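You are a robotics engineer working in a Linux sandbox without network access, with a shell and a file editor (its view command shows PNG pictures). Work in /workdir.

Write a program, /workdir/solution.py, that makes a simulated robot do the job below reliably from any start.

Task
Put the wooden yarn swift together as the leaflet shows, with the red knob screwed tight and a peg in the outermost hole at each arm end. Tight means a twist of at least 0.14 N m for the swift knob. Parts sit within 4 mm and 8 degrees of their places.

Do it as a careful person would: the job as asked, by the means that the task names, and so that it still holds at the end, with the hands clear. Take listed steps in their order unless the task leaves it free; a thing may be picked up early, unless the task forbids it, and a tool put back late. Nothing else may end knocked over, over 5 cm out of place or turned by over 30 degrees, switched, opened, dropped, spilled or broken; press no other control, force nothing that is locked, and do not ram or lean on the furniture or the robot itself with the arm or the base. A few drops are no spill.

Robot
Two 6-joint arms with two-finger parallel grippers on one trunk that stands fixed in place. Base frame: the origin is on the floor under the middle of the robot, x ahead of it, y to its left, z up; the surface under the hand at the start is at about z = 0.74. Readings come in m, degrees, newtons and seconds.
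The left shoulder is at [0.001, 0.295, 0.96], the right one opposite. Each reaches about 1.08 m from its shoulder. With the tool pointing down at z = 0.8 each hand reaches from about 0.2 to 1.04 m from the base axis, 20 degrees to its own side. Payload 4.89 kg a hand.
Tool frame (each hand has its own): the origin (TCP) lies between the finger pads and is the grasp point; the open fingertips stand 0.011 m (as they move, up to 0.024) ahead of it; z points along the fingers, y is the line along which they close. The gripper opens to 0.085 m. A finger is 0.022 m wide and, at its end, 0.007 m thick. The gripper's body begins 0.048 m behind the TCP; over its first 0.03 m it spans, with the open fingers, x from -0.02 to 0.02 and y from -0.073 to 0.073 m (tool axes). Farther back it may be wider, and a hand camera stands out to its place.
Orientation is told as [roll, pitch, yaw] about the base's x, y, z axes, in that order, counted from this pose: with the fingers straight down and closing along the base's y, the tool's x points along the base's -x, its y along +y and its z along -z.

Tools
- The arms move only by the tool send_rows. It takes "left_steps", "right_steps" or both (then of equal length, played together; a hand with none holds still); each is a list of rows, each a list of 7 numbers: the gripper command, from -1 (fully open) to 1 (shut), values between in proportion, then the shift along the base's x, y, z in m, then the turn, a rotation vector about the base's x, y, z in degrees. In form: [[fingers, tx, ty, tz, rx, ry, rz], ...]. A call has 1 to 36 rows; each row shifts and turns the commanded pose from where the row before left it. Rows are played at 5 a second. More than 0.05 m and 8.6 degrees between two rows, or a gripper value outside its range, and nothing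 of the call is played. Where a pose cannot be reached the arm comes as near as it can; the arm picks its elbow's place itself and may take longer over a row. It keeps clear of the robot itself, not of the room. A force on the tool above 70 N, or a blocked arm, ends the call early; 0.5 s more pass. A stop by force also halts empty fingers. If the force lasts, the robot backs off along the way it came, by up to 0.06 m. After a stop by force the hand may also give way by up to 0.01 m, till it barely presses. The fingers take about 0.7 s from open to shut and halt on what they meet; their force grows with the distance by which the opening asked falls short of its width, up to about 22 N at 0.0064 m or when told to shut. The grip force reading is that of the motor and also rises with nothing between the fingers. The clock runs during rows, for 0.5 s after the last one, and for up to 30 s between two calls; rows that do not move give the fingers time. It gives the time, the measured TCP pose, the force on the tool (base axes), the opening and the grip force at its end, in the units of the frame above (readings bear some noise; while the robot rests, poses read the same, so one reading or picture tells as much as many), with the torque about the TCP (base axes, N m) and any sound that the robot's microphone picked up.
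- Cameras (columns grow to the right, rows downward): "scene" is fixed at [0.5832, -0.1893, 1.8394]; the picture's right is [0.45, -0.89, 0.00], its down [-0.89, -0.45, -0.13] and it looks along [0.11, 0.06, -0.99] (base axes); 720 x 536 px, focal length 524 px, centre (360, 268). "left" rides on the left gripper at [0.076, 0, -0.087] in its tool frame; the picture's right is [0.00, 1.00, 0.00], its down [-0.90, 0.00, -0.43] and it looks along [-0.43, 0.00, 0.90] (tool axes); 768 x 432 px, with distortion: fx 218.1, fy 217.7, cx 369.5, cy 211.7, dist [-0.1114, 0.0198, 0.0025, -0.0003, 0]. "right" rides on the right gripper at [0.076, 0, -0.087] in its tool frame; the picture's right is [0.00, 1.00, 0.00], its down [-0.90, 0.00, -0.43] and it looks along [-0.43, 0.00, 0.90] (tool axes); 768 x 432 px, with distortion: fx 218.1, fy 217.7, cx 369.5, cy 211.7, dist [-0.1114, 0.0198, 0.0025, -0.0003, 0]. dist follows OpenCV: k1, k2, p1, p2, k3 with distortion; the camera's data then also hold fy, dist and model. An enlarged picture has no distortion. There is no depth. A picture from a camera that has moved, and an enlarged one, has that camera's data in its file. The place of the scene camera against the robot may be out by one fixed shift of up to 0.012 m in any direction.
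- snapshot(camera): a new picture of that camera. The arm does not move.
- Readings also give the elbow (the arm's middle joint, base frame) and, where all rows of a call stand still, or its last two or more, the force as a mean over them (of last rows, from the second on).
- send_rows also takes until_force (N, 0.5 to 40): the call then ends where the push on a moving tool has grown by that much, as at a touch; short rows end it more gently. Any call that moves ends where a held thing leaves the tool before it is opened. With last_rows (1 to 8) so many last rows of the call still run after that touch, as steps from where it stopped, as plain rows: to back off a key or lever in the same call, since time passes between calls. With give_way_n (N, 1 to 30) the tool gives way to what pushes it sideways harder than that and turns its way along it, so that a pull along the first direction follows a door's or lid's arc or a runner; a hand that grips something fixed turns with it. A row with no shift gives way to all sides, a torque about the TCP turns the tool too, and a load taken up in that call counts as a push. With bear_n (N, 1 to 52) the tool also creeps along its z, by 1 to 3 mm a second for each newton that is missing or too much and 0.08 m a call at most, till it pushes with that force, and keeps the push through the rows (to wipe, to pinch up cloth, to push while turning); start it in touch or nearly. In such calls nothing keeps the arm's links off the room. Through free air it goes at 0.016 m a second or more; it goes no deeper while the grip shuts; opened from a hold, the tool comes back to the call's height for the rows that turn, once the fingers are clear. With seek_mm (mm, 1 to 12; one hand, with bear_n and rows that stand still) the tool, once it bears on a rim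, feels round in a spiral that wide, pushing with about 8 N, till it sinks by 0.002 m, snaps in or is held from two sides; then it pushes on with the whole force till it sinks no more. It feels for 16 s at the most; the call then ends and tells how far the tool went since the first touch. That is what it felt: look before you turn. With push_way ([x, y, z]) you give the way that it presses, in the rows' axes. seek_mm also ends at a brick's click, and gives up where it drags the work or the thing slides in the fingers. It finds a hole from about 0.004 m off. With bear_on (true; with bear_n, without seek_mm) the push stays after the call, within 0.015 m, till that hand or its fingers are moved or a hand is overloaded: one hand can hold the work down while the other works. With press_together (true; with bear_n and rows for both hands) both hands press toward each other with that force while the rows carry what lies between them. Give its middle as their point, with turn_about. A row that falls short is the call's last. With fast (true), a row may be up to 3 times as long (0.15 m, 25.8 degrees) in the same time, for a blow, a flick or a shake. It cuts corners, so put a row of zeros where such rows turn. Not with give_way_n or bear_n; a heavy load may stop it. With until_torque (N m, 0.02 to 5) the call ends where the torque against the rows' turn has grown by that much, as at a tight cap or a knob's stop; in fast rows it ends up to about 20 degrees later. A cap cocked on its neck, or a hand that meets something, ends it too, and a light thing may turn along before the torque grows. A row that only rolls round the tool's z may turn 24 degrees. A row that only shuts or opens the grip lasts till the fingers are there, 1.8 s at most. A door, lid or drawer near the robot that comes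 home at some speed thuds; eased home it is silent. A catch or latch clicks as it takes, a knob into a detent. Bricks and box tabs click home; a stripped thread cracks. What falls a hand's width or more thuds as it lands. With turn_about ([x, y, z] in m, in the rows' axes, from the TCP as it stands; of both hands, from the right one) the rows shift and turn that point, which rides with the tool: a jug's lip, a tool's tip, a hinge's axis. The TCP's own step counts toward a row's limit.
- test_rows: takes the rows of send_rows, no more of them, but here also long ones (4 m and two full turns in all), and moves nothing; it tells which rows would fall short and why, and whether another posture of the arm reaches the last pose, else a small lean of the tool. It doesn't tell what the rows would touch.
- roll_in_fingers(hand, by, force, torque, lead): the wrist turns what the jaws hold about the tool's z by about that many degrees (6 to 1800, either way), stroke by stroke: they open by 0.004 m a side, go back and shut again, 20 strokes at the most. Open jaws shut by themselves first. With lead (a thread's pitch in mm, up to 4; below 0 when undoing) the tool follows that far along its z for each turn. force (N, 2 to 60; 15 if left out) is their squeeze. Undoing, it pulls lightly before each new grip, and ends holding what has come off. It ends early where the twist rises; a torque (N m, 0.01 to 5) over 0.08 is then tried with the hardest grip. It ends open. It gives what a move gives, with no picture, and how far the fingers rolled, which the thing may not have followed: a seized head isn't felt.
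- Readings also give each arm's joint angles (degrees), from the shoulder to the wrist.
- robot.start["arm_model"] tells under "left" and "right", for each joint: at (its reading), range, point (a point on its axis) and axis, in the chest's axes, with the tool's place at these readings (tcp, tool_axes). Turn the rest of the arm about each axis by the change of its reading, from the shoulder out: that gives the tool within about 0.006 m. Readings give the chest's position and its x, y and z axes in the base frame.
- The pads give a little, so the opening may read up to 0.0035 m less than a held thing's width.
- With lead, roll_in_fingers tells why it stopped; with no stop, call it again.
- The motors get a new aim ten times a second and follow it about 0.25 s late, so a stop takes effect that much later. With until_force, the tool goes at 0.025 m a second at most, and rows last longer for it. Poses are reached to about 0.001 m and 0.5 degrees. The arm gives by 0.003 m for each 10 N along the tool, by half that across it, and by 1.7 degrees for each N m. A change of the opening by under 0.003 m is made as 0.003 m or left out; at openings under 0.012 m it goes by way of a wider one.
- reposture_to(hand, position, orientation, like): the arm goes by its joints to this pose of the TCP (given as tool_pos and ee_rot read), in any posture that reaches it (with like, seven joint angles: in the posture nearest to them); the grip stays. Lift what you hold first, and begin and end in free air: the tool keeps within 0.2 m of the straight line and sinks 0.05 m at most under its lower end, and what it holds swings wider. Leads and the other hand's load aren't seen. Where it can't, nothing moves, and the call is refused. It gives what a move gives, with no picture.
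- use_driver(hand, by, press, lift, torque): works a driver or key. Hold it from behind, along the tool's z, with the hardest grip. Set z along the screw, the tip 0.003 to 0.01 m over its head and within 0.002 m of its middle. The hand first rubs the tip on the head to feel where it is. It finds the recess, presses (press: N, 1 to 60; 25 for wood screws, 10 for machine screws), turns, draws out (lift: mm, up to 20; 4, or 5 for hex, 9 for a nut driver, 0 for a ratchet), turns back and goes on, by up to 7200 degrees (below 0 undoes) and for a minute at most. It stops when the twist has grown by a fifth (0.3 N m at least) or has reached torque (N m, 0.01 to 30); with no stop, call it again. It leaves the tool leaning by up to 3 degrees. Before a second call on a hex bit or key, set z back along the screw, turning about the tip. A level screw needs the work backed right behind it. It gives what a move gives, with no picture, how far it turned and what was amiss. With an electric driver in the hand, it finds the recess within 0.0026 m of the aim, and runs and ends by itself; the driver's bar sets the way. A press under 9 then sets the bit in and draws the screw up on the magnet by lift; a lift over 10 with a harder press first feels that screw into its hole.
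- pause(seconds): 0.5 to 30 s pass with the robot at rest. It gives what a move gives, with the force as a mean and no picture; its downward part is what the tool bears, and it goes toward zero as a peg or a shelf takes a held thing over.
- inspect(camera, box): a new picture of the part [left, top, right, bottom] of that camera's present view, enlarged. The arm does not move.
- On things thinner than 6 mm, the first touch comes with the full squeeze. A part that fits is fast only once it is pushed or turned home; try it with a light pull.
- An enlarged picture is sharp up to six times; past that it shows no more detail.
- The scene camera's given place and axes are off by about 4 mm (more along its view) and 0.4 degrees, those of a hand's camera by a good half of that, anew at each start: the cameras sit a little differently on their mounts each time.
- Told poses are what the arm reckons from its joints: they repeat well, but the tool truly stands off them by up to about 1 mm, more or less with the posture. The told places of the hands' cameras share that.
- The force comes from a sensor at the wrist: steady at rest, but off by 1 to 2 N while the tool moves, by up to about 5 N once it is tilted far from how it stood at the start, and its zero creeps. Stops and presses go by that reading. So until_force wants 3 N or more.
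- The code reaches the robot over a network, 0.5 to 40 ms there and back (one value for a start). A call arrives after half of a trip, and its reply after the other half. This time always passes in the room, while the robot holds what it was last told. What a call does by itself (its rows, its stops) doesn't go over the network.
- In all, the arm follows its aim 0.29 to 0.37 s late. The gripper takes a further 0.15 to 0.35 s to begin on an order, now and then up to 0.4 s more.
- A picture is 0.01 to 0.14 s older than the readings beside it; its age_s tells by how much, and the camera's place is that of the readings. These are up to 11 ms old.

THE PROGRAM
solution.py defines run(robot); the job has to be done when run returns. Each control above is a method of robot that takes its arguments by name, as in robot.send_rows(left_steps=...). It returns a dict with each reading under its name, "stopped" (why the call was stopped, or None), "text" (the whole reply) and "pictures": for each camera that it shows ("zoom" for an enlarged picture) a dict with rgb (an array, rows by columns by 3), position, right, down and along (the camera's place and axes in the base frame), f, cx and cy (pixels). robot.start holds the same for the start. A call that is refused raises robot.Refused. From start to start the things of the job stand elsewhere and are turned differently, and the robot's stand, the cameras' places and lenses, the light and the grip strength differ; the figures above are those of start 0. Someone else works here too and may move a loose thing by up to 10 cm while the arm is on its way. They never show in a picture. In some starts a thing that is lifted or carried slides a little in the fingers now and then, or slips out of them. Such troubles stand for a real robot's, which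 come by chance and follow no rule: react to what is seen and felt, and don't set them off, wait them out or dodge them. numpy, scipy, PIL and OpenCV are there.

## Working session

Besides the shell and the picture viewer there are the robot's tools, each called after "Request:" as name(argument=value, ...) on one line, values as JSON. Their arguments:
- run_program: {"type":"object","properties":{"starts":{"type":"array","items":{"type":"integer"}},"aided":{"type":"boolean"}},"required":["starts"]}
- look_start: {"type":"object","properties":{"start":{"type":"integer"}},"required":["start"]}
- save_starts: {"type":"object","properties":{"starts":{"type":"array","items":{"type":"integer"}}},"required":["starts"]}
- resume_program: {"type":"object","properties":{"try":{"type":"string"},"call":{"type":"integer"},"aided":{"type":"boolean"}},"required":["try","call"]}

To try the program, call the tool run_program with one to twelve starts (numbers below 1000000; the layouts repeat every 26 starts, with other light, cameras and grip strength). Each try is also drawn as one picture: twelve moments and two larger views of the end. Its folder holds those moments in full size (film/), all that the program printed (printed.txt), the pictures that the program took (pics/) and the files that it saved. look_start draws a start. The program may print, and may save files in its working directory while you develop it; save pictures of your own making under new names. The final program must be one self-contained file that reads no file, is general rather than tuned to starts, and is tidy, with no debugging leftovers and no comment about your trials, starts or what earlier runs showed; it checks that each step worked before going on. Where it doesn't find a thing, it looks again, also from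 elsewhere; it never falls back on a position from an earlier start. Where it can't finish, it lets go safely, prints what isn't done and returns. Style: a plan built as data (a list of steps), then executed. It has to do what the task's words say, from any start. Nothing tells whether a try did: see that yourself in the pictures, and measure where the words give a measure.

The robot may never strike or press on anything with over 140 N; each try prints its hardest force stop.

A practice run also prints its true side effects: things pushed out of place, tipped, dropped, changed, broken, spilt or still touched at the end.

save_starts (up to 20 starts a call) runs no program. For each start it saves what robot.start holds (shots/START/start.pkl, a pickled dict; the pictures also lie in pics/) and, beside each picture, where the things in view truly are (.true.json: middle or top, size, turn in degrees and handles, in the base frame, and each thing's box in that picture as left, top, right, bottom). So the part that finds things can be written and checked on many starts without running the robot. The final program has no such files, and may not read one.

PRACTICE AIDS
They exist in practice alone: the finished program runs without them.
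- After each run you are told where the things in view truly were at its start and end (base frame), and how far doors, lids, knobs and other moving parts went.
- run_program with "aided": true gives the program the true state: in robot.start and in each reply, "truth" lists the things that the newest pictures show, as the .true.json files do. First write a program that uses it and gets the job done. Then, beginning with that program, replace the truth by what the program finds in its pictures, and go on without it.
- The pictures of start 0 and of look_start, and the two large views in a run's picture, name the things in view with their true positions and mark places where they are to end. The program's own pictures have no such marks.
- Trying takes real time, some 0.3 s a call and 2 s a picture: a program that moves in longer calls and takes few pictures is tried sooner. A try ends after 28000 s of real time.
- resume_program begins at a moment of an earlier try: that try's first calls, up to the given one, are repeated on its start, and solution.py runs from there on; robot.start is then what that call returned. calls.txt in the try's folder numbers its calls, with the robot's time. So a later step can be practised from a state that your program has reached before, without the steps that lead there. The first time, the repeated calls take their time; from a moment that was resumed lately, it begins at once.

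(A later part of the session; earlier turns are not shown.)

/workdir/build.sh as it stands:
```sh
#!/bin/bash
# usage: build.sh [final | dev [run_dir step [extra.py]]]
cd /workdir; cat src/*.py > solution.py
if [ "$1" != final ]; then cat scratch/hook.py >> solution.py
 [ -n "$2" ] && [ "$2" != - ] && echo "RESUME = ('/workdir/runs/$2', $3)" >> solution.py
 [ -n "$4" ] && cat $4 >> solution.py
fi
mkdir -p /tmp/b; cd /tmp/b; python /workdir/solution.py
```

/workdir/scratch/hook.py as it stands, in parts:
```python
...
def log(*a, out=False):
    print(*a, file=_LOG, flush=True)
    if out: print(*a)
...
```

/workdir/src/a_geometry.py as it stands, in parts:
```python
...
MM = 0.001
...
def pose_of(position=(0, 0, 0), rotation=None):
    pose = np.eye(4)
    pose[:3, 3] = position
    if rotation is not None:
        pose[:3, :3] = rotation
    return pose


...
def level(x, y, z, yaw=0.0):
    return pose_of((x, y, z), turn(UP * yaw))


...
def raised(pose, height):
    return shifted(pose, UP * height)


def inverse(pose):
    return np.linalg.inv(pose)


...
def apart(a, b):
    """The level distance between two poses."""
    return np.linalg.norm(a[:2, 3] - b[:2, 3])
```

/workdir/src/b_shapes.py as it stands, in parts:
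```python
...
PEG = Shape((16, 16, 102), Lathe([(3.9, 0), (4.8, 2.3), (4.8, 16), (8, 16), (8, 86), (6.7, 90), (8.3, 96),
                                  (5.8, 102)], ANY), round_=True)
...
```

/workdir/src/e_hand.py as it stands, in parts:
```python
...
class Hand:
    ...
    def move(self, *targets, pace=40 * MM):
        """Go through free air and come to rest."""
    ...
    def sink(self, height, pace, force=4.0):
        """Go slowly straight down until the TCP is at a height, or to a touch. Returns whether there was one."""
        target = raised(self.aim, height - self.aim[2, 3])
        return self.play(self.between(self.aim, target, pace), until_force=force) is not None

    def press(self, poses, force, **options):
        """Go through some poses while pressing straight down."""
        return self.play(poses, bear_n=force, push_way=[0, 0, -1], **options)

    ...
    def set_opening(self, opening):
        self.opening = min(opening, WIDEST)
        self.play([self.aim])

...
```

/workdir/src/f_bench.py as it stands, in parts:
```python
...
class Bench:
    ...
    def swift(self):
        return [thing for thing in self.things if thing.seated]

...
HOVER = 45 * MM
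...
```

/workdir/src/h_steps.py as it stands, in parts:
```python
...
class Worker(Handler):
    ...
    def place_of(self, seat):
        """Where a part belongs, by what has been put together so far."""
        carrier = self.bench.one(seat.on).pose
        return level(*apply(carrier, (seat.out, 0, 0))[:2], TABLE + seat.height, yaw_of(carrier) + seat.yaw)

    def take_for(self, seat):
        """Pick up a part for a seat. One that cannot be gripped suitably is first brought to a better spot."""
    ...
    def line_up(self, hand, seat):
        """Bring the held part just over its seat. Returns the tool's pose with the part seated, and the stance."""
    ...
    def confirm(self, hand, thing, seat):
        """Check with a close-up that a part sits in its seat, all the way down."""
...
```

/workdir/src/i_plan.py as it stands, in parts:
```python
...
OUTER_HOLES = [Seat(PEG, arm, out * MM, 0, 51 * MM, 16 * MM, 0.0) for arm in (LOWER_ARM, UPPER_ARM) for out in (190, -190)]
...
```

```bash
cd /workdir; cat scratch/hook.py scratch/ed.py scratch/l.sh scratch/m.py scratch/dev.py; ls scratch runs; ls runs/035_start6 | head -30
```

```text
# ======== DEV HOOK ========
import pickle, time, os, sys
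np.set_printoptions(precision=1, suppress=True, linewidth=200)
_LOG = open('log.txt', 'w')
def log(*a, out=False):
    print(*a, file=_LOG, flush=True)
    if out: print(*a)
def _ps(p): return f"{p[:3,3]*1000} yaw {yaw_of(p):.1f} sl {min(slant(p),180-slant(p)):.1f}"
_NAMES = {v: k for k, v in list(globals().items()) if isinstance(v, Shape)}
_SEEN = set()
class _Proxy:
    def __init__(s, r): s.r = r; s.n = 0; s.pics = 0; s.start = r.start; s.Refused = r.Refused; s.t = 0
    def __getattr__(s, name):
        f = getattr(s.r, name)
        def call(**k):
            s.n += 1; rep = f(**k); s.t = rep.get('t', s.t)
            for p in rep.get('pictures', {}).values(): p['no'] = s.n
            h = k.get('hand') or k.get('camera') or ('left' if 'left_steps' in k else 'right')
            if name in ('inspect', 'snapshot'): log(f'#{s.n} {name} {h} {k.get("box","")}')
            elif h + '_tool_pos' in rep:
                rows = k.get(h + '_steps', []); o = {a: b for a, b in k.items() if not a.endswith('_steps')}
                log(f'#{s.n} t{s.t} {name[:4]} {h[0]} {len(rows)}r d{np.sum(rows,0)[1:4]*1000 if rows else ""} {o or ""} -> {np.array(rep[h+"_tool_pos"])*1000} {rep[h+"_ee_rot"]} w{rep[h+"_width"]*1000:.1f} F{rep[h+"_force"]} T{rep[h+"_torque"]} {rep["stopped"] or ""} {rep.get("sound","")} e{rep[h+"_joint angles"][3]}')
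                txt = ' | '.join(l for l in rep['text'].split('\n') if l.strip() and 'joints allow' not in l and not l.startswith(('left_', 'right_', 'chest', 't:')))
                if txt not in _SEEN and not rep['stopped'] or name != 'send_rows' or any(k in txt.lower() for k in ('sound', 'heard', 'short', 'reach')): log('   TEXT', txt)
                _SEEN.add(txt)
            return rep
        return call
_vi = View.__init__
def _vinit(self, picture, *a, **k):
    _vi(self, picture, *a, **k); self.no = picture.get('no', 0)
    self.meta = {k: v for k, v in picture.items() if k != 'rgb'}; self.meta['sum'] = int(np.asarray(picture['rgb']).astype(np.int64).sum())
_gs = gripper_shape
def gripper_shape(w):
    s = _gs(w); s.w = w; return s
def _enc(sh): return _NAMES.get(sh) or (('grip', sh.w) if hasattr(sh, 'w') else [(_enc(m.shape), m.pose) for m in sh.pieces])
_REC = open('fits.pkl', 'wb')
View.__init__ = _vinit
_count = [0]
def _draw(view, shape, pose, others, name):
    im = view.rgb.astype(np.uint8).copy()
    e, px, n = view.edges(shape, pose, others)
    for p, q, k in zip(px, n, e.kinds):
        cv2.line(im, tuple(((p + q * 1.5) * 16).astype(int)), tuple(((p + q * 5) * 16).astype(int)), [(255,255,0),(0,255,0),(0,255,255),(255,0,255),(0,128,255)][k], 1, cv2.LINE_AA, 4)
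    cv2.imwrite(name, im[..., ::-1], [cv2.IMWRITE_JPEG_QUALITY, 85])
_refine = refine
def refine(views, shape, guess, spread, play=2 * MM, others=(), prior=None):
    fit = _refine(views, shape, guess, spread, play, others, prior)
    nm = _NAMES.get(shape, 'GROUP'); _count[0] += 1
    fr = sys._getframe(1); loc = fr.f_locals if fr.f_code.co_name == 'locate' else None
    pickle.dump(dict(n=_count[0], caller=(fr.f_back if loc else fr).f_code.co_name, views=[(v.meta, v.pose, [(_enc(a), b) for a, b in v.blockers]) for v in views], shape=_enc(shape), guess=guess, spread=spread, play=play,
        others=[(_enc(a), b) for a, b in others], prior=prior, fit=tuple(fit), locate={k: loc[k] for k in ('guess', 'reach', 'turn_reach', 'height')} if loc else None), _REC); _REC.flush()
    log(f'   fit{_count[0]} {nm} #{views[0].no} {_ps(fit.pose)} d{(fit.pose-guess)[:3,3]*1000} score {fit.score:.2f} ' + ' '.join(f'{k}:{v:.2f}' for k, v in sorted(fit.marks.items())))
    if views[0].distortion is None and shape is not LEAFLET: _draw(views[0], shape, fit.pose, others, f'f{_count[0]:03d}_{nm}.jpg')
    return fit
_mo = marks_of
def marks_of(views, shape, pose, others=()):
    fit = _mo(views, shape, pose, others)
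    if sys._getframe(1).f_code.co_name == 'verify': log('   LIPS', round(fit.marks.get('lip', -1), 2))
    return fit
_cal = calibrate
def calibrate(views, shape, guess, others):
    m, fits = _cal(views, shape, guess, others)
    log('   CALIB', m[:3,3]*1000, np.round(turn_between(np.eye(3), m[:3,:3]), 2).tolist(), 'bar', _ps(fits[0].pose), [round(f.score, 2) for f in fits], out=True)
    return m, fits
def _wrap(cls, name, show):
    f = getattr(cls, name)
    def g(self, *a, **k):
        t = time.time(); r = f(self, *a, **k); show(self, a, r, time.time() - t); return r
    setattr(cls, name, g)
_wrap(Handler, 'choose_grip', lambda s, a, r, t: log(f'   GRIP {t:.1f}s', (r[0].name, r[1].name, 'cost', round(r[2].cost, 1), round(r[3].cost, 1), 'open', round(r[3].opening*1000), _ps(r[3].pose @ r[2].tool)) if r else None))
_wrap(Worker, 'lower', lambda s, a, r, t: log(f'   LOWER left {r*1000:.1f} of {a[2].entry*1000:.0f}', _NAMES[a[2].shape], out=True))
_wrap(Looker, 'measure_hold', lambda s, a, r, t: log('   HOLD', r, a[0].hold[:3,3]*1000, turn_between(DOWN, a[0].hold[:3,:3])))
def _save(w, name):
    r = w.robot; views = w.bench.map.views if w.bench.map else []
    st = dict(top=w.bench.map.top if w.bench.map else None, site=w.site, call=r.n,
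              things=[{k: v for k, v in t.__dict__.items() if k != 'shape'} for t in w.bench.things],
              hands=[dict(aim=h.aim, opening=h.opening, mount=h.mount, offset=h.offset, camera=h.camera, hold=h.hold, held=w.bench.things.index(h.held) if h.held else None) for h in w.hands])
    pickle.dump(st, open(name, 'wb'))
def _load(robot, run_dir, k):
    st = pickle.load(open(f'{run_dir}/state{k}.pkl', 'rb')); s0 = pickle.load(open(f'{run_dir}/start.pkl', 'rb'))
    now = robot.start; robot.start = s0; w = Worker(robot); robot.n = st['call']
    pickle.dump(s0, open('start.pkl', 'wb'))
    w.site = st['site']
    w.bench.map = TableMap.__new__(TableMap); w.bench.map.top = st['top']; w.bench.map.views = []
    for t, d in zip(w.bench.things, st['things']): t.__dict__.update(d)
    for h, d in zip(w.hands, st['hands']):
        h.__dict__.update(d); h.held = None if d['held'] is None else w.bench.things[d['held']]; h.pose = h.aim; h.width = h.opening
        if h.name + '_tool_pos' in now: h.read(now)
    return w
RESUME = None
def run(robot):
    import traceback
    robot = _Proxy(robot); t0 = time.time()
    if RESUME: w = _load(robot, *RESUME)
    else:
        pickle.dump(dict(robot.start), open('start.pkl', 'wb')); w = Worker(robot)
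    try:
        for k, (name, action, *details) in enumerate(PLAN):
            if RESUME and k < RESUME[1]: continue
            _save(w, f'state{k}.pkl'); log(f'== {k} {name} (call {robot.n}, t {robot.t}, real {time.time()-t0:.0f})', out=True)
            action(w, *details)
        _save(w, f'state{len(PLAN)}.pkl'); log(f'== end {len(PLAN)} (call {robot.n}, t {robot.t}, real {time.time()-t0:.0f})', out=True)
        if 'extra' in globals(): extra(w)
    except Exception:
        log(traceback.format_exc()[-900:], out=True)
def sub(f,*pairs):
    s=open('/workdir/src/'+f).read()
    for a,b in pairs:
        assert a in s,(f,a)
        s=s.replace(a,b)
    open('/workdir/src/'+f,'w').write(s)
def cut(f,start,end,new):
    s=open('/workdir/src/'+f).read()
    a=s.index(start); b=s.index(end,a+1) if end else len(s)
    open('/workdir/src/'+f,'w').write(s[:a]+new+s[b:])
#!/bin/bash
# l.sh run from to : log lines between call numbers
awk -v a=$2 -v b=$3 '/^#/{n=substr($1,2)+0} n>=a&&n<=b' /workdir/runs/$1/log.txt | grep -v "^#.*inspect" | sed "s/stopped in row/STOP/; s/(\(left\|right\) hand): the force on the tool changed by as much as was asked.*//; s/{'until_force': \([0-9.]*\)}/uf\1/; s/np.float64//; s/  */ /g; s/ send / /; s/\[ /[/g" | cut -c1-${4:-190}
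import sys,glob,cv2,numpy as np
# m.py run cols size fitnumbers...
run,cols,size=sys.argv[1],int(sys.argv[2]),int(sys.argv[3]); ims=[]
for a in sys.argv[4:]:
    f=(glob.glob(f'/workdir/runs/{run}/f{int(a):03d}_*.jpg') if a.isdigit() else glob.glob(f'/workdir/runs/{run}/{a}'))[0]
    im=cv2.imread(f); k=size/max(im.shape[:2]); im=cv2.resize(im,None,fx=k,fy=k,interpolation=cv2.INTER_AREA)
    cv2.putText(im,f.split('/')[-1][:-4],(4,16),0,0.55,(255,255,0),1,cv2.LINE_AA); ims.append(im)
h=max(i.shape[0] for i in ims); w=max(i.shape[1] for i in ims)
W=np.zeros((h*((len(ims)+cols-1)//cols),w*cols,3),np.uint8)
for k,i in enumerate(ims): W[k//cols*h:k//cols*h+i.shape[0],k%cols*w:k%cols*w+i.shape[1]]=i
cv2.imwrite('/workdir/scratch/a.png',W)
import sys,glob,json,time,pickle
import numpy as np
from PIL import Image
for f in sorted(glob.glob('/workdir/src/*.py')): exec(compile(open(f).read(),f,'exec'))
np.set_printoptions(precision=2,suppress=True,linewidth=170)
def pic(path):
    d=json.load(open(path.replace('.png','.json')))
    for k in ('position','right','down','along','dist'):
        if k in d: d[k]=np.array(d[k],float)
    d['rgb']=np.array(Image.open(path).convert('RGB')); return d
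def draw(view,items,others=(),scale=1):
    im=cv2.resize(view.rgb.astype(np.uint8),None,fx=scale,fy=scale,interpolation=cv2.INTER_CUBIC)
    col=[(255,255,0),(0,255,0),(0,255,255),(255,0,255),(0,128,255)]
    for sh,pose in items:
        e,px,n=view.edges(sh,pose,others)
        for p,q,k in zip(px,n,e.kinds):
            p=(p+0.5)*scale-0.5
            cv2.line(im,tuple((p*16).astype(int)),tuple(((p+q*3)*16).astype(int)),col[k],1,cv2.LINE_AA,4)
    return im
def sheet(ims,cols,out):
    h=max(i.shape[0] for i in ims); w=max(i.shape[1] for i in ims)
    W=np.zeros((h*((len(ims)+cols-1)//cols),w*cols,3),np.uint8)
    for k,i in enumerate(ims): W[k//cols*h:k//cols*h+i.shape[0],k%cols*w:k%cols*w+i.shape[1]]=i
    Image.fromarray(W).save(out)
def show(f): return f"{f.pose[:3,3]*1000} yaw {yaw_of(f.pose):.2f} slant {slant(f.pose):.2f} score {f.score:.2f} "+' '.join(f'{k}:{v:.2f}' for k,v in sorted(f.marks.items()))
def dec(e):
    if isinstance(e,str): return globals()[e]
    if isinstance(e,tuple): return gripper_shape(e[1])
    return group(np.eye(4),[(dec(a),b) for a,b in e])
_idx={}
def rgb_of(run,total):
    if run not in _idx:
        _idx[run]={int(np.array(Image.open(f).convert('RGB')).astype(np.int64).sum()):f for f in glob.glob(f'/workdir/runs/{run}/pics/*.png')}
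    return np.array(Image.open(_idx[run][total]).convert('RGB'))
def records(run):
    f=open(f'/workdir/runs/{run}/fits.pkl','rb')
    while True:
        try: r=pickle.load(f)
        except EOFError: return
        r['run']=run; yield r
def load(r):
    vs=[]
    for meta,pose,bl in r['views']:
        v=View({**meta,'rgb':rgb_of(r['run'],meta['sum'])}); v.pose=pose; v.blockers=[(dec(a),b) for a,b in bl]; vs.append(v)
    return vs,dec(r['shape']),[(dec(a),b) for a,b in r['others']]
def replay(r):
    vs,sh,ot=load(r); L=r['locate']
    return (locate(vs,sh,L['guess'],L['reach'],L['turn_reach'],L['height'],ot) if L else refine(vs,sh,r['guess'],r['spread'],r['play'],ot,r['prior'])),vs,sh,ot
runs:
002_start0
004_start4
005_start0
006_start0
007_start0
008_start0
008_start1
008_start10
008_start11
008_start2
008_start3
008_start4
008_start5
008_start6
008_start7
008_start8
008_start9
009_start12
009_start13
009_start14
009_start15
009_start16
009_start17
009_start18
009_start19
009_start20
009_start21
009_start22
009_start23
010_start24
010_start25
010_start26
010_start27
010_start28
010_start29
010_start30
010_start31
010_start32
010_start33
010_start34
010_start35
011_start4
012_start4
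013_start4
014_start4
015_start4
016_start4
017_start4
018_start4
019_start4
020_start7
020_start9
021_start9
022_start9
023_start4
024_start4
025_start4
026_start4
027_start4
028_start4
029_start4
030_start4
031_start4
032_start4
033_start4
034_start4
035_start0
035_start1
035_start10
035_start2
035_start3
035_start5
035_start6
035_start7
035_start8
035_start9

scratch:
a.png
a.txt
b.png
b.txt
bundle.py
bundle2.py
c.png
common.py
dev.py
ed.py
hook.py
l.sh
lib0.py
m.py
m0.png
m1.png
m2.png
mont.py
o1.txt
o2.txt
orth.py
orth2.py
t1.py
t10.py
t11.py
t12.py
t2.py
t3.py
t4.py
t5.py
t6.py
t7.py
t8.py
t9.py
tri.pkl
tri.py
x_dims.py
x_drag.py
x_fit.py
x_knob.py
x_knob2.py
x_peg.py
x_seek.py
x_settle.py
calls.txt
f004_RACK.jpg
f006_LOWER_ARM.jpg
f008_LOWER_ARM.jpg
f010_UPPER_ARM.jpg
f012_CROSS_FOOT.jpg
f014_CROSS_FOOT.jpg
f016_PIN_FOOT.jpg
f018_KNOB.jpg
f020_SPACER.jpg
f021_UPPER_ARM.jpg
f022_UPPER_ARM.jpg
f023_UPPER_ARM.jpg
f024_UPPER_ARM.jpg
f025_UPPER_ARM.jpg
f026_UPPER_ARM.jpg
f027_UPPER_ARM.jpg
f028_UPPER_ARM.jpg
f029_UPPER_ARM.jpg
f030_UPPER_ARM.jpg
f031_UPPER_ARM.jpg
f032_UPPER_ARM.jpg
f033_UPPER_ARM.jpg
f034_UPPER_ARM.jpg
f035_UPPER_ARM.jpg
f036_UPPER_ARM.jpg
f037_UPPER_ARM.jpg
f038_UPPER_ARM.jpg
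f039_PEG.jpg
film
```

```bash
cd /workdir; cat scratch/x_fit.py; cat runs/035_start6/printed.txt; tail -30 runs/035_start6/log.txt | cut -c1-260; ls runs/035_start6 runs/035_start6/film | tail -40
```

```text
PLAN = PLAN[:1]
def extra(w):
    hand = w.hands[1]
    arm = min((w.bench.one(s) for s in (LOWER_ARM, UPPER_ARM)), key=lambda a: a.pose[1, 3])
    w.check_camera(hand, arm)
    for out in (0.11, -0.11):
        seat = Seat(PEG, arm.shape, out, 0, 2 * MM, 16 * MM, 0.0)
        hand = w.take_for(seat); peg = hand.held
        tool, stance = w.line_up(hand, seat)
        w.lower(hand, tool, seat)
        prof = []
        for k in range(16):
            hand.play([raised(hand.aim, -z * MM) for z in (1, 2, 2, 2)])
            prof.append(f'{(hand.pose - tool)[2, 3] * 1000:.1f}:{hand.push:.1f}')
            if (hand.pose - tool)[2, 3] < -5 * MM: break
        log('PROFILE', hand.name, ' '.join(prof), out=True)
        w.let_go(hand, stance.opening); peg.seated = True
== 0 find the parts (call 0, t 0, real 0)
== end 1 (call 14, t 10.2, real 56)
   CALIB [-2.5  0.8  4.1] [0.3, 0.1, 0.09] bar [ 645.3 -267.6  740.4] yaw 93.8 sl 0.0 [0.79, 0.95, 0.96, 0.86, 0.97, 0.95]
el(*goal[:3, 3], yaw), clear) @ inverse(hand.hold), mouth)
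    ~~~~~~~~~~~~~~~~~~~^^^^^^^^^^^^^^^^^^^^^^^^^^^^^^^^^^^^^^^^^^^^^^^^^^^^^^^^^^^^^^^^^^^^^^^^^^^
  File "solution.py", line 1509, in look_past_load
    return self.travel(hand, pose)
           ~~~~~~~~~~~^^^^^^^^^^^^
  File "solution.py", line 1190, in travel
    self.cross(hand, target)
    ~~~~~~~~~~^^^^^^^^^^^^^^
  File "solution.py", line 1198, in cross
    hand.move(start, end, target, pace=(25 if hand.held else 45) * MM)
    ~~~~~~~~~^^^^^^^^^^^^^^^^^^^^^^^^^^^^^^^^^^^^^^^^^^^^^^^^^^^^^^^^^
  File "solution.py", line 868, in move
    stopped = self.play(path + path[-1:] * 2)
  File "solution.py", line 852, in play
    self.check_hold()
    ~~~~~~~~~~~~~~~^^
  File "solution.py", line 861, in check_hold
    raise Trouble(f"the {lost.name} slipped out of the fingers")
<run_path>.Trouble: the peg slipped out of the fingers

#28 t58.4 send r 28r d[ 105.3 -258.7   63.1]  -> [ 865.2 -468.3  865. ] [0.0, 0.1, -50.7] w46.5 F[0.0, 0.0, 0.4] T[0.01, -0.01, 0.0]   e59.1
#29 inspect right [312, 158, 440, 295]
   fit39 PEG #29 [ 865.4 -469.8  746.3] yaw 9.1 sl 0.0 d[-0.1  0.3  0.3] score 0.97 body:0.97
#30 t60.5 send r 6r d[ 0.2 -1.5 -9.6]  -> [ 865.7 -470.4  855.4] [0.0, 0.1, -50.7] w30.1 F[0.1, 0.0, 0.3] T[0.0, 0.03, 0.02]   e59.4
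#31 t62.4 send r 6r d[-0.3  0.6  0. ]  -> [ 865.  -468.9  856. ] [0.0, 0.1, -50.7] w30.1 F[0.1, 0.1, 0.1] T[-0.02, 0.04, 0.01]   e59.6
#32 t64.3 send r 6r d[ 0.3 -0.6 -0.4]  -> [ 865.6 -469.8  855. ] [0.0, 0.1, -50.7] w30.1 F[0.0, 0.4, 0.1] T[-0.07, 0.04, 0.02]   e59.4
#33 t67.0 send r 10r d[  0.    0.  -34.6] {'until_force': 5} -> [ 865.1 -469.8  820.3] [0.0, 0.1, -50.7] w30.1 F[0.0, -0.1, 0.7] T[0.01, 0.02, 0.02]   e61.2
#34 t68.3 send r 1r d[0. 0. 0.]  -> [ 865.1 -469.8  820.3] [0.0, 0.1, -50.7] w16.1 F[0.0, 0.3, 0.7] T[-0.04, 0.01, 0.02]   e61.2
#35 t70.2 send r 6r d[ 0.  0. 30.]  -> [ 865.4 -469.9  850. ] [0.0, 0.1, -50.7] w16.1 F[-0.2, -0.1, -0.6] T[0.01, -0.03, 0.0]   e59.8
#36 t75.3 send r 25r d[-184.7  325.     3.9]  -> [ 680.8 -143.8  929.1] [0.1, 0.1, 14.1] w0.0 F[-0.8, 0.1, 0.2] T[0.01, -0.11, 0.02] stopped in row 20 (right hand): the held thing left the tool; the commanded pose is now the measured one  e84.6
el(*goal[:3, 3], yaw), clear) @ inverse(hand.hold), mouth)
    ~~~~~~~~~~~~~~~~~~~^^^^^^^^^^^^^^^^^^^^^^^^^^^^^^^^^^^^^^^^^^^^^^^^^^^^^^^^^^^^^^^^^^^^^^^^^^^
  File "solution.py", line 1509, in look_past_load
    return self.travel(hand, pose)
           ~~~~~~~~~~~^^^^^^^^^^^^
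  File "solution.py", line 1190, in travel
    self.cross(hand, target)
    ~~~~~~~~~~^^^^^^^^^^^^^^
  File "solution.py", line 1198, in cross
    hand.move(start, end, target, pace=(25 if hand.held else 45) * MM)
    ~~~~~~~~~^^^^^^^^^^^^^^^^^^^^^^^^^^^^^^^^^^^^^^^^^^^^^^^^^^^^^^^^^
  File "solution.py", line 868, in move
    stopped = self.play(path + path[-1:] * 2)
  File "solution.py", line 852, in play
    self.check_hold()
    ~~~~~~~~~~~~~~~^^
  File "solution.py", line 861, in check_hold
    raise Trouble(f"the {lost.name} slipped out of the fingers")
<run_path>.Trouble: the peg slipped out of the fingers

f024_UPPER_ARM.jpg
f025_UPPER_ARM.jpg
f026_UPPER_ARM.jpg
f027_UPPER_ARM.jpg
f028_UPPER_ARM.jpg
f029_UPPER_ARM.jpg
f030_UPPER_ARM.jpg
f031_UPPER_ARM.jpg
f032_UPPER_ARM.jpg
f033_UPPER_ARM.jpg
f034_UPPER_ARM.jpg
f035_UPPER_ARM.jpg
f036_UPPER_ARM.jpg
f037_UPPER_ARM.jpg
f038_UPPER_ARM.jpg
f039_PEG.jpg
film
film.png
fits.pkl
log.txt
pics
printed.txt
solution.py
start.pkl
state0.pkl
state1.pkl

runs/035_start6/film:
00_0s.png
01_8s.png
02_13s.png
03_19s.png
04_25s.png
05_32s.png
06_45s.png
07_58s.png
08_64s.png
09_70s.png
10_75s.png
11_75s.png
```

View /workdir/start0/pics/000_scene.png

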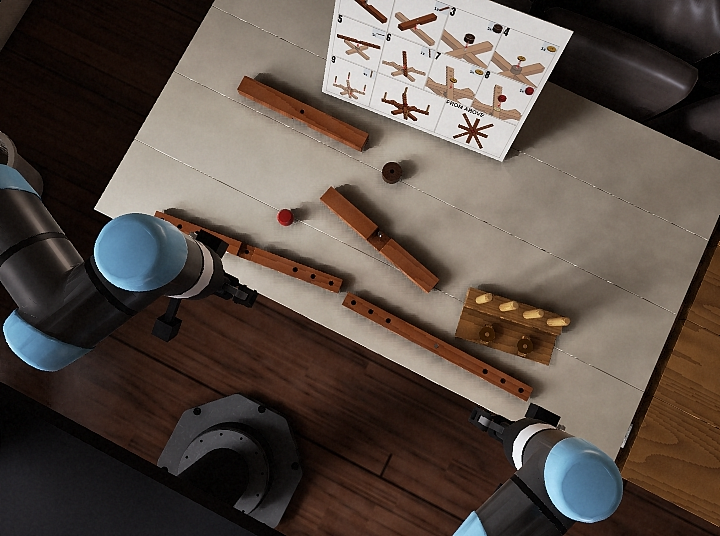

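View /workdir/runs/035_start6/film.png

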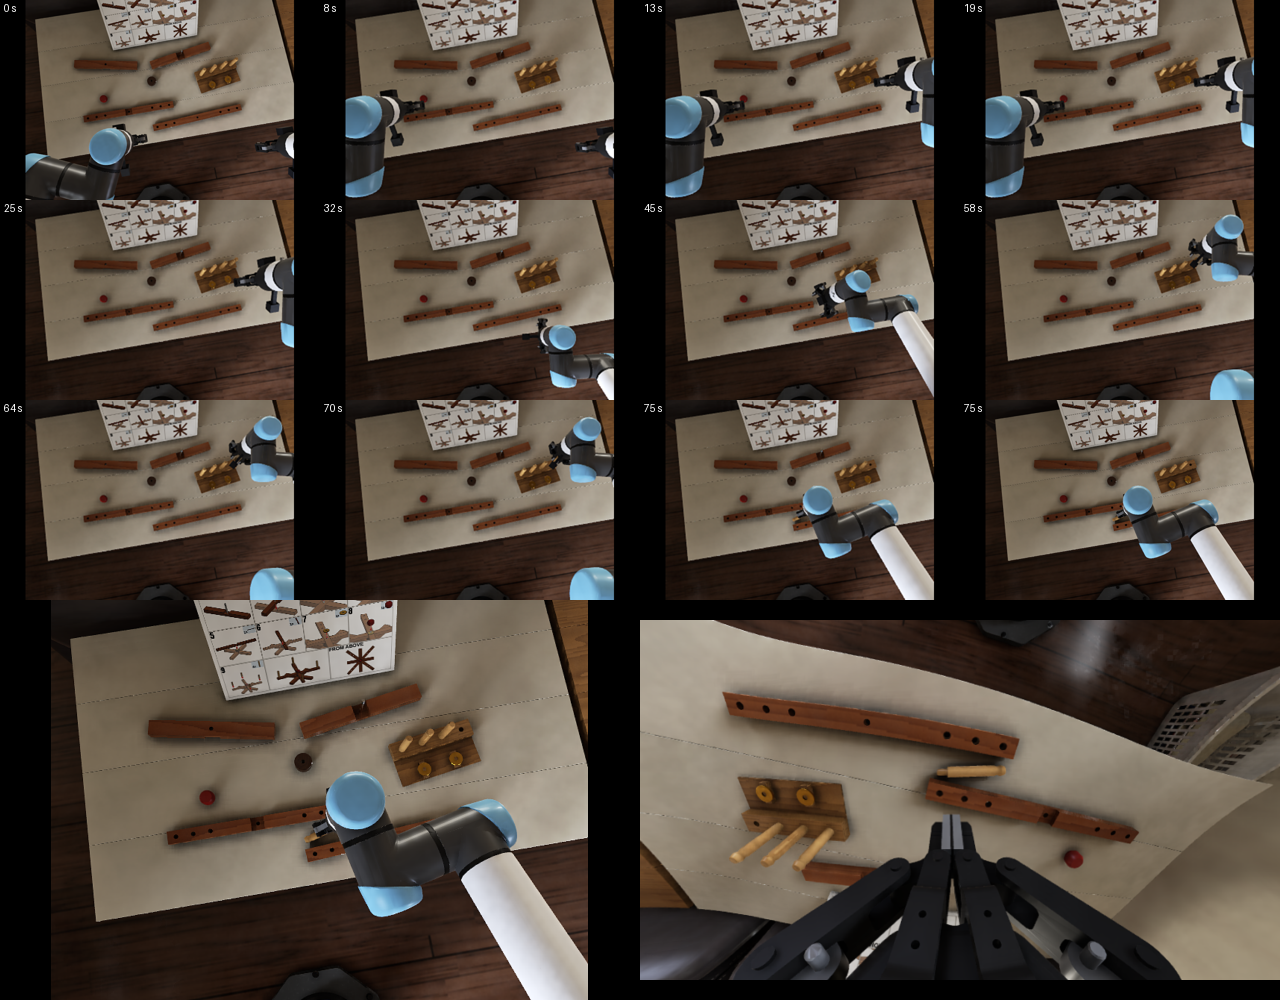

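```bash
cd /workdir; tail -5 runs/035_start6/calls.txt; for r in runs/035_start*; do echo $r; grep -h "PROFILE\|Trouble" $r/printed.txt | cut -c1-200; done; ls runs/035_start6/pics | tail -5
```

```text
32 64.3 s send_rows
33 67.0 s send_rows
34 68.3 s send_rows
35 70.2 s send_rows
36 75.3 s send_rows
runs/035_start0
PROFILE right 0.2:12.7 0.1:16.9 -1.0:18.8 -3.2:19.4 -6.9:14.5
PROFILE right 13.4:3.3 12.1:5.8 10.9:7.1 9.6:8.6 8.7:10.4 6.7:10.8 5.0:10.5 3.2:11.1 0.8:10.7 0.1:13.1 0.0:19.1 -1.7:19.1 -4.8:16.6 -7.0:16.8
runs/035_start1
PROFILE right -0.1:4.6 -0.1:8.8 -0.1:13.1 -0.2:17.4 -1.8:17.6 -3.3:17.8 -5.6:17.1
PROFILE right 7.6:4.3 6.2:6.4 4.0:6.1 2.5:6.4 -0.1:6.2 -0.2:8.7 -0.2:13.0 -0.2:16.4 -1.5:18.8 -3.8:17.5 -6.3:17.3
runs/035_start10
PROFILE right 8.8:5.2 8.4:9.4 7.2:9.5 4.8:9.6 2.9:10.1 0.8:10.0 0.3:13.6 0.3:17.3 -0.9:18.3 -3.3:18.1 -4.6:19.1 -7.4:19.2
PROFILE right 12.8:5.3 11.5:7.5 10.3:8.7 9.3:10.2 7.9:12.1 6.2:12.3 4.1:11.9 2.6:11.7 0.2:11.7 0.1:15.5 -0.8:18.5 -3.0:18.0 -5.2:17.8
runs/035_start2
PROFILE right -0.0:4.8 -0.0:9.9 -0.0:14.0 -0.8:15.9 -2.9:15.9 -4.9:16.1 -6.7:15.5
PROFILE right 12.7:4.3 11.7:6.4 10.1:8.1 8.9:9.5 8.2:10.7 5.4:10.6 4.4:10.6 2.1:10.5 0.5:11.3 0.3:14.2 -1.1:16.9 -3.5:14.9 -6.4:15.6
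runs/035_start3
PROFILE right 13.2:4.4 11.8:6.4 11.0:7.8 9.6:9.3 8.2:10.7 6.1:11.3 4.1:11.2 2.7:10.9 0.9:11.2 0.2:14.2 0.1:17.1 -2.8:16.5 -5.4:16.7
PROFILE right 0.2:4.8 0.2:9.4 0.2:13.3 -0.1:17.2 -1.9:16.8 -3.7:17.3 -5.6:16.7
runs/035_start5
PROFILE right 8.0:5.4 7.5:8.3 5.5:8.3 3.6:7.9 1.2:8.3 -0.3:10.0 -0.8:13.6 -2.4:13.2 -3.9:13.7 -6.2:13.1
PROFILE right 13.0:3.0 12.1:6.0 10.6:7.9 9.7:9.4 8.5:11.4 7.2:12.3 5.4:12.3 3.4:12.3 0.9:12.4 -0.3:13.3 -3.3:13.0 -4.3:13.7 -6.4:13.3
runs/035_start6
    raise Trouble(f"the {lost.name} slipped out of the fingers")
<run_path>.Trouble: the peg slipped out of the fingers
runs/035_start7
PROFILE right 13.2:2.9 12.5:5.7 11.5:7.6 10.2:9.4 9.1:10.9 8.3:13.0 5.8:12.6 4.2:13.4 2.1:13.6 0.3:13.4 0.2:17.3 -1.7:17.7 -3.5:17.9 -5.8:18.0
PROFILE right 9.5:4.4 9.4:8.5 8.4:10.7 6.5:11.1 4.6:11.2 3.2:11.1 0.8:11.2 0.0:13.9 0.0:16.8 -1.4:17.8 -3.8:17.7 -6.2:17.8
runs/035_start8
PROFILE right 10.2:4.8 10.1:8.8 8.8:10.9 7.9:12.4 5.6:12.3 4.8:12.3 2.7:11.9 0.4:12.3 -0.2:15.6 -1.9:17.6 -3.6:17.8 -5.0:17.5
PROFILE right 9.4:3.9 9.4:8.0 8.7:10.3 7.2:11.6 5.7:11.5 2.9:10.5 1.2:11.4 0.1:13.0 0.1:16.9 0.1:20.5 -2.1:21.1 -3.3:21.6 -5.2:21.6
runs/035_start9
PROFILE right 9.2:4.6 8.7:8.1 6.9:9.1 4.5:9.0 3.0:9.3 0.9:9.3 0.0:11.6 0.0:15.7 0.0:20.0 -0.1:24.0 -1.8:23.7 -3.4:24.6 -4.7:24.2 -7.4:24.1
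PROFILE right 0.0:4.8 0.0:9.0 -0.1:13.1 -0.1:17.1 -0.1:21.4 -0.1:25.5 -0.3:28.8 -2.2:29.5 -3.2:29.6 -5.2:30.3
032_zoom.png
034_zoom.json
034_zoom.png
037_zoom.json
037_zoom.png
```

```bash
cd /workdir; cat > scratch/x_twist.py <<'E'
PLAN = PLAN[:13]
def extra(w):
    for k in range(2):
        pegs = [thing.pose for thing in w.bench.swift() if thing.shape is PEG]
        free = [seat for seat in OUTER_HOLES if all(apart(w.place_of(seat), peg) > 0.05 for peg in pegs)]
        seat = min(free, key=lambda seat: w.place_of(seat)[0, 3])
        hand = w.take_for(seat); peg = hand.held
        tool, stance = w.line_up(hand, seat)
        hand.sink(tool[2, 3], 1.2 * MM, 3)
        rep = lambda s: log(s, f'{(hand.pose - tool)[2, 3] * 1000:.1f}:{hand.push:.1f} tw {hand.twist}', out=True)
        rep('touch')
        for _ in range(3):
            hand.press([hand.aim] * 15, 6); rep('press')
        for _ in range(6):
            c = pose_of((hand.pose @ hand.hold)[:3, 3])
            a = hand.aim
            hand.press([c @ level(0, 0, 0, y) @ inverse(c) @ a for y in [6, 12, 18, 12, 6, 0, -6, -12, -18, -12, -6, 0] * 2], 6); rep('twist')
        hand.move(raised(hand.aim, 3 * MM), pace=3 * MM); rep('up')
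        hand.set_opening(40 * MM); hand.held = None; peg.pose = w.place_of(seat)
        hand.move(raised(hand.aim, HOVER), pace=10 * MM)
        try: w.confirm(hand, peg, seat)
        except Trouble as e: log(e, out=True)
        peg.seated = True
E
./build.sh dev 032_start4 13 scratch/x_twist.py
```

```text
(no output)
```

Request:
resume_program(try="runs/032_start4", call=253)

```text
start 4: the program ran to its end; ended at 805 s after 52 calls; force stops 0; side effects: none; picture: runs/036_start4/film.png
truly, at the start (base frame, m): 
truly, at the end (base frame, m): swift foot with axle middle [0.755, -0.102, 0.781], turned 112.0 degrees; swift cross foot middle [0.755, -0.102, 0.752], turned 23.0 degrees; swift hub middle [0.755, -0.102, 0.775], turned -133.0 degrees; swift arm middle [0.756, -0.102, 0.798], turned -23.0 degrees; swift arm middle [0.755, -0.101, 0.798], turned 67.0 degrees; yarn peg middle [0.814, -0.418, 0.797], turned -100.0 degrees; yarn peg middle [0.805, -0.467, 0.797], turned -100.0 degrees; yarn peg middle [0.68, -0.275, 0.84], turned -18.0 degrees; yarn peg middle [0.582, -0.027, 0.842], turned -4.0 degrees; brass washer middle [0.755, -0.102, 0.809], turned -79.0 degrees; swift knob middle [0.755, -0.102, 0.824], turned 102.0 degrees; peg block middle [0.768, -0.486, 0.751], turned -100.0 degrees
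== end 13 (call 253, t 0, real 0)
touch 2.8:1.4 tw 0.0
press -1.3:5.0 tw 0.0
press -2.4:5.8 tw 0.0
press -3.0:6.3 tw 0.0
twist -9.3:4.8 tw -0.02
twist -12.1:5.5 tw -0.04
twist -12.2:5.4 tw -0.02
twist -11.9:5.2 tw -0.06
twist -12.1:5.9 tw -0.06
twist -12.3:5.9 tw -0.05
up -10.2:2.2 tw -0.02
touch 3.5:1.8 tw 0.01
press -1.1:6.1 tw 0.02
press -1.1:6.1 tw 0.02
press -1.1:5.8 tw 0.02
twist -6.9:4.7 tw -0.02
twist -10.6:4.9 tw -0.03
twist -11.0:5.9 tw 0.01
twist -10.8:5.2 tw -0.03
twist -11.0:5.8 tw -0.03
twist -10.7:5.3 tw -0.05
up -9.6:2.6 tw 0.01
```

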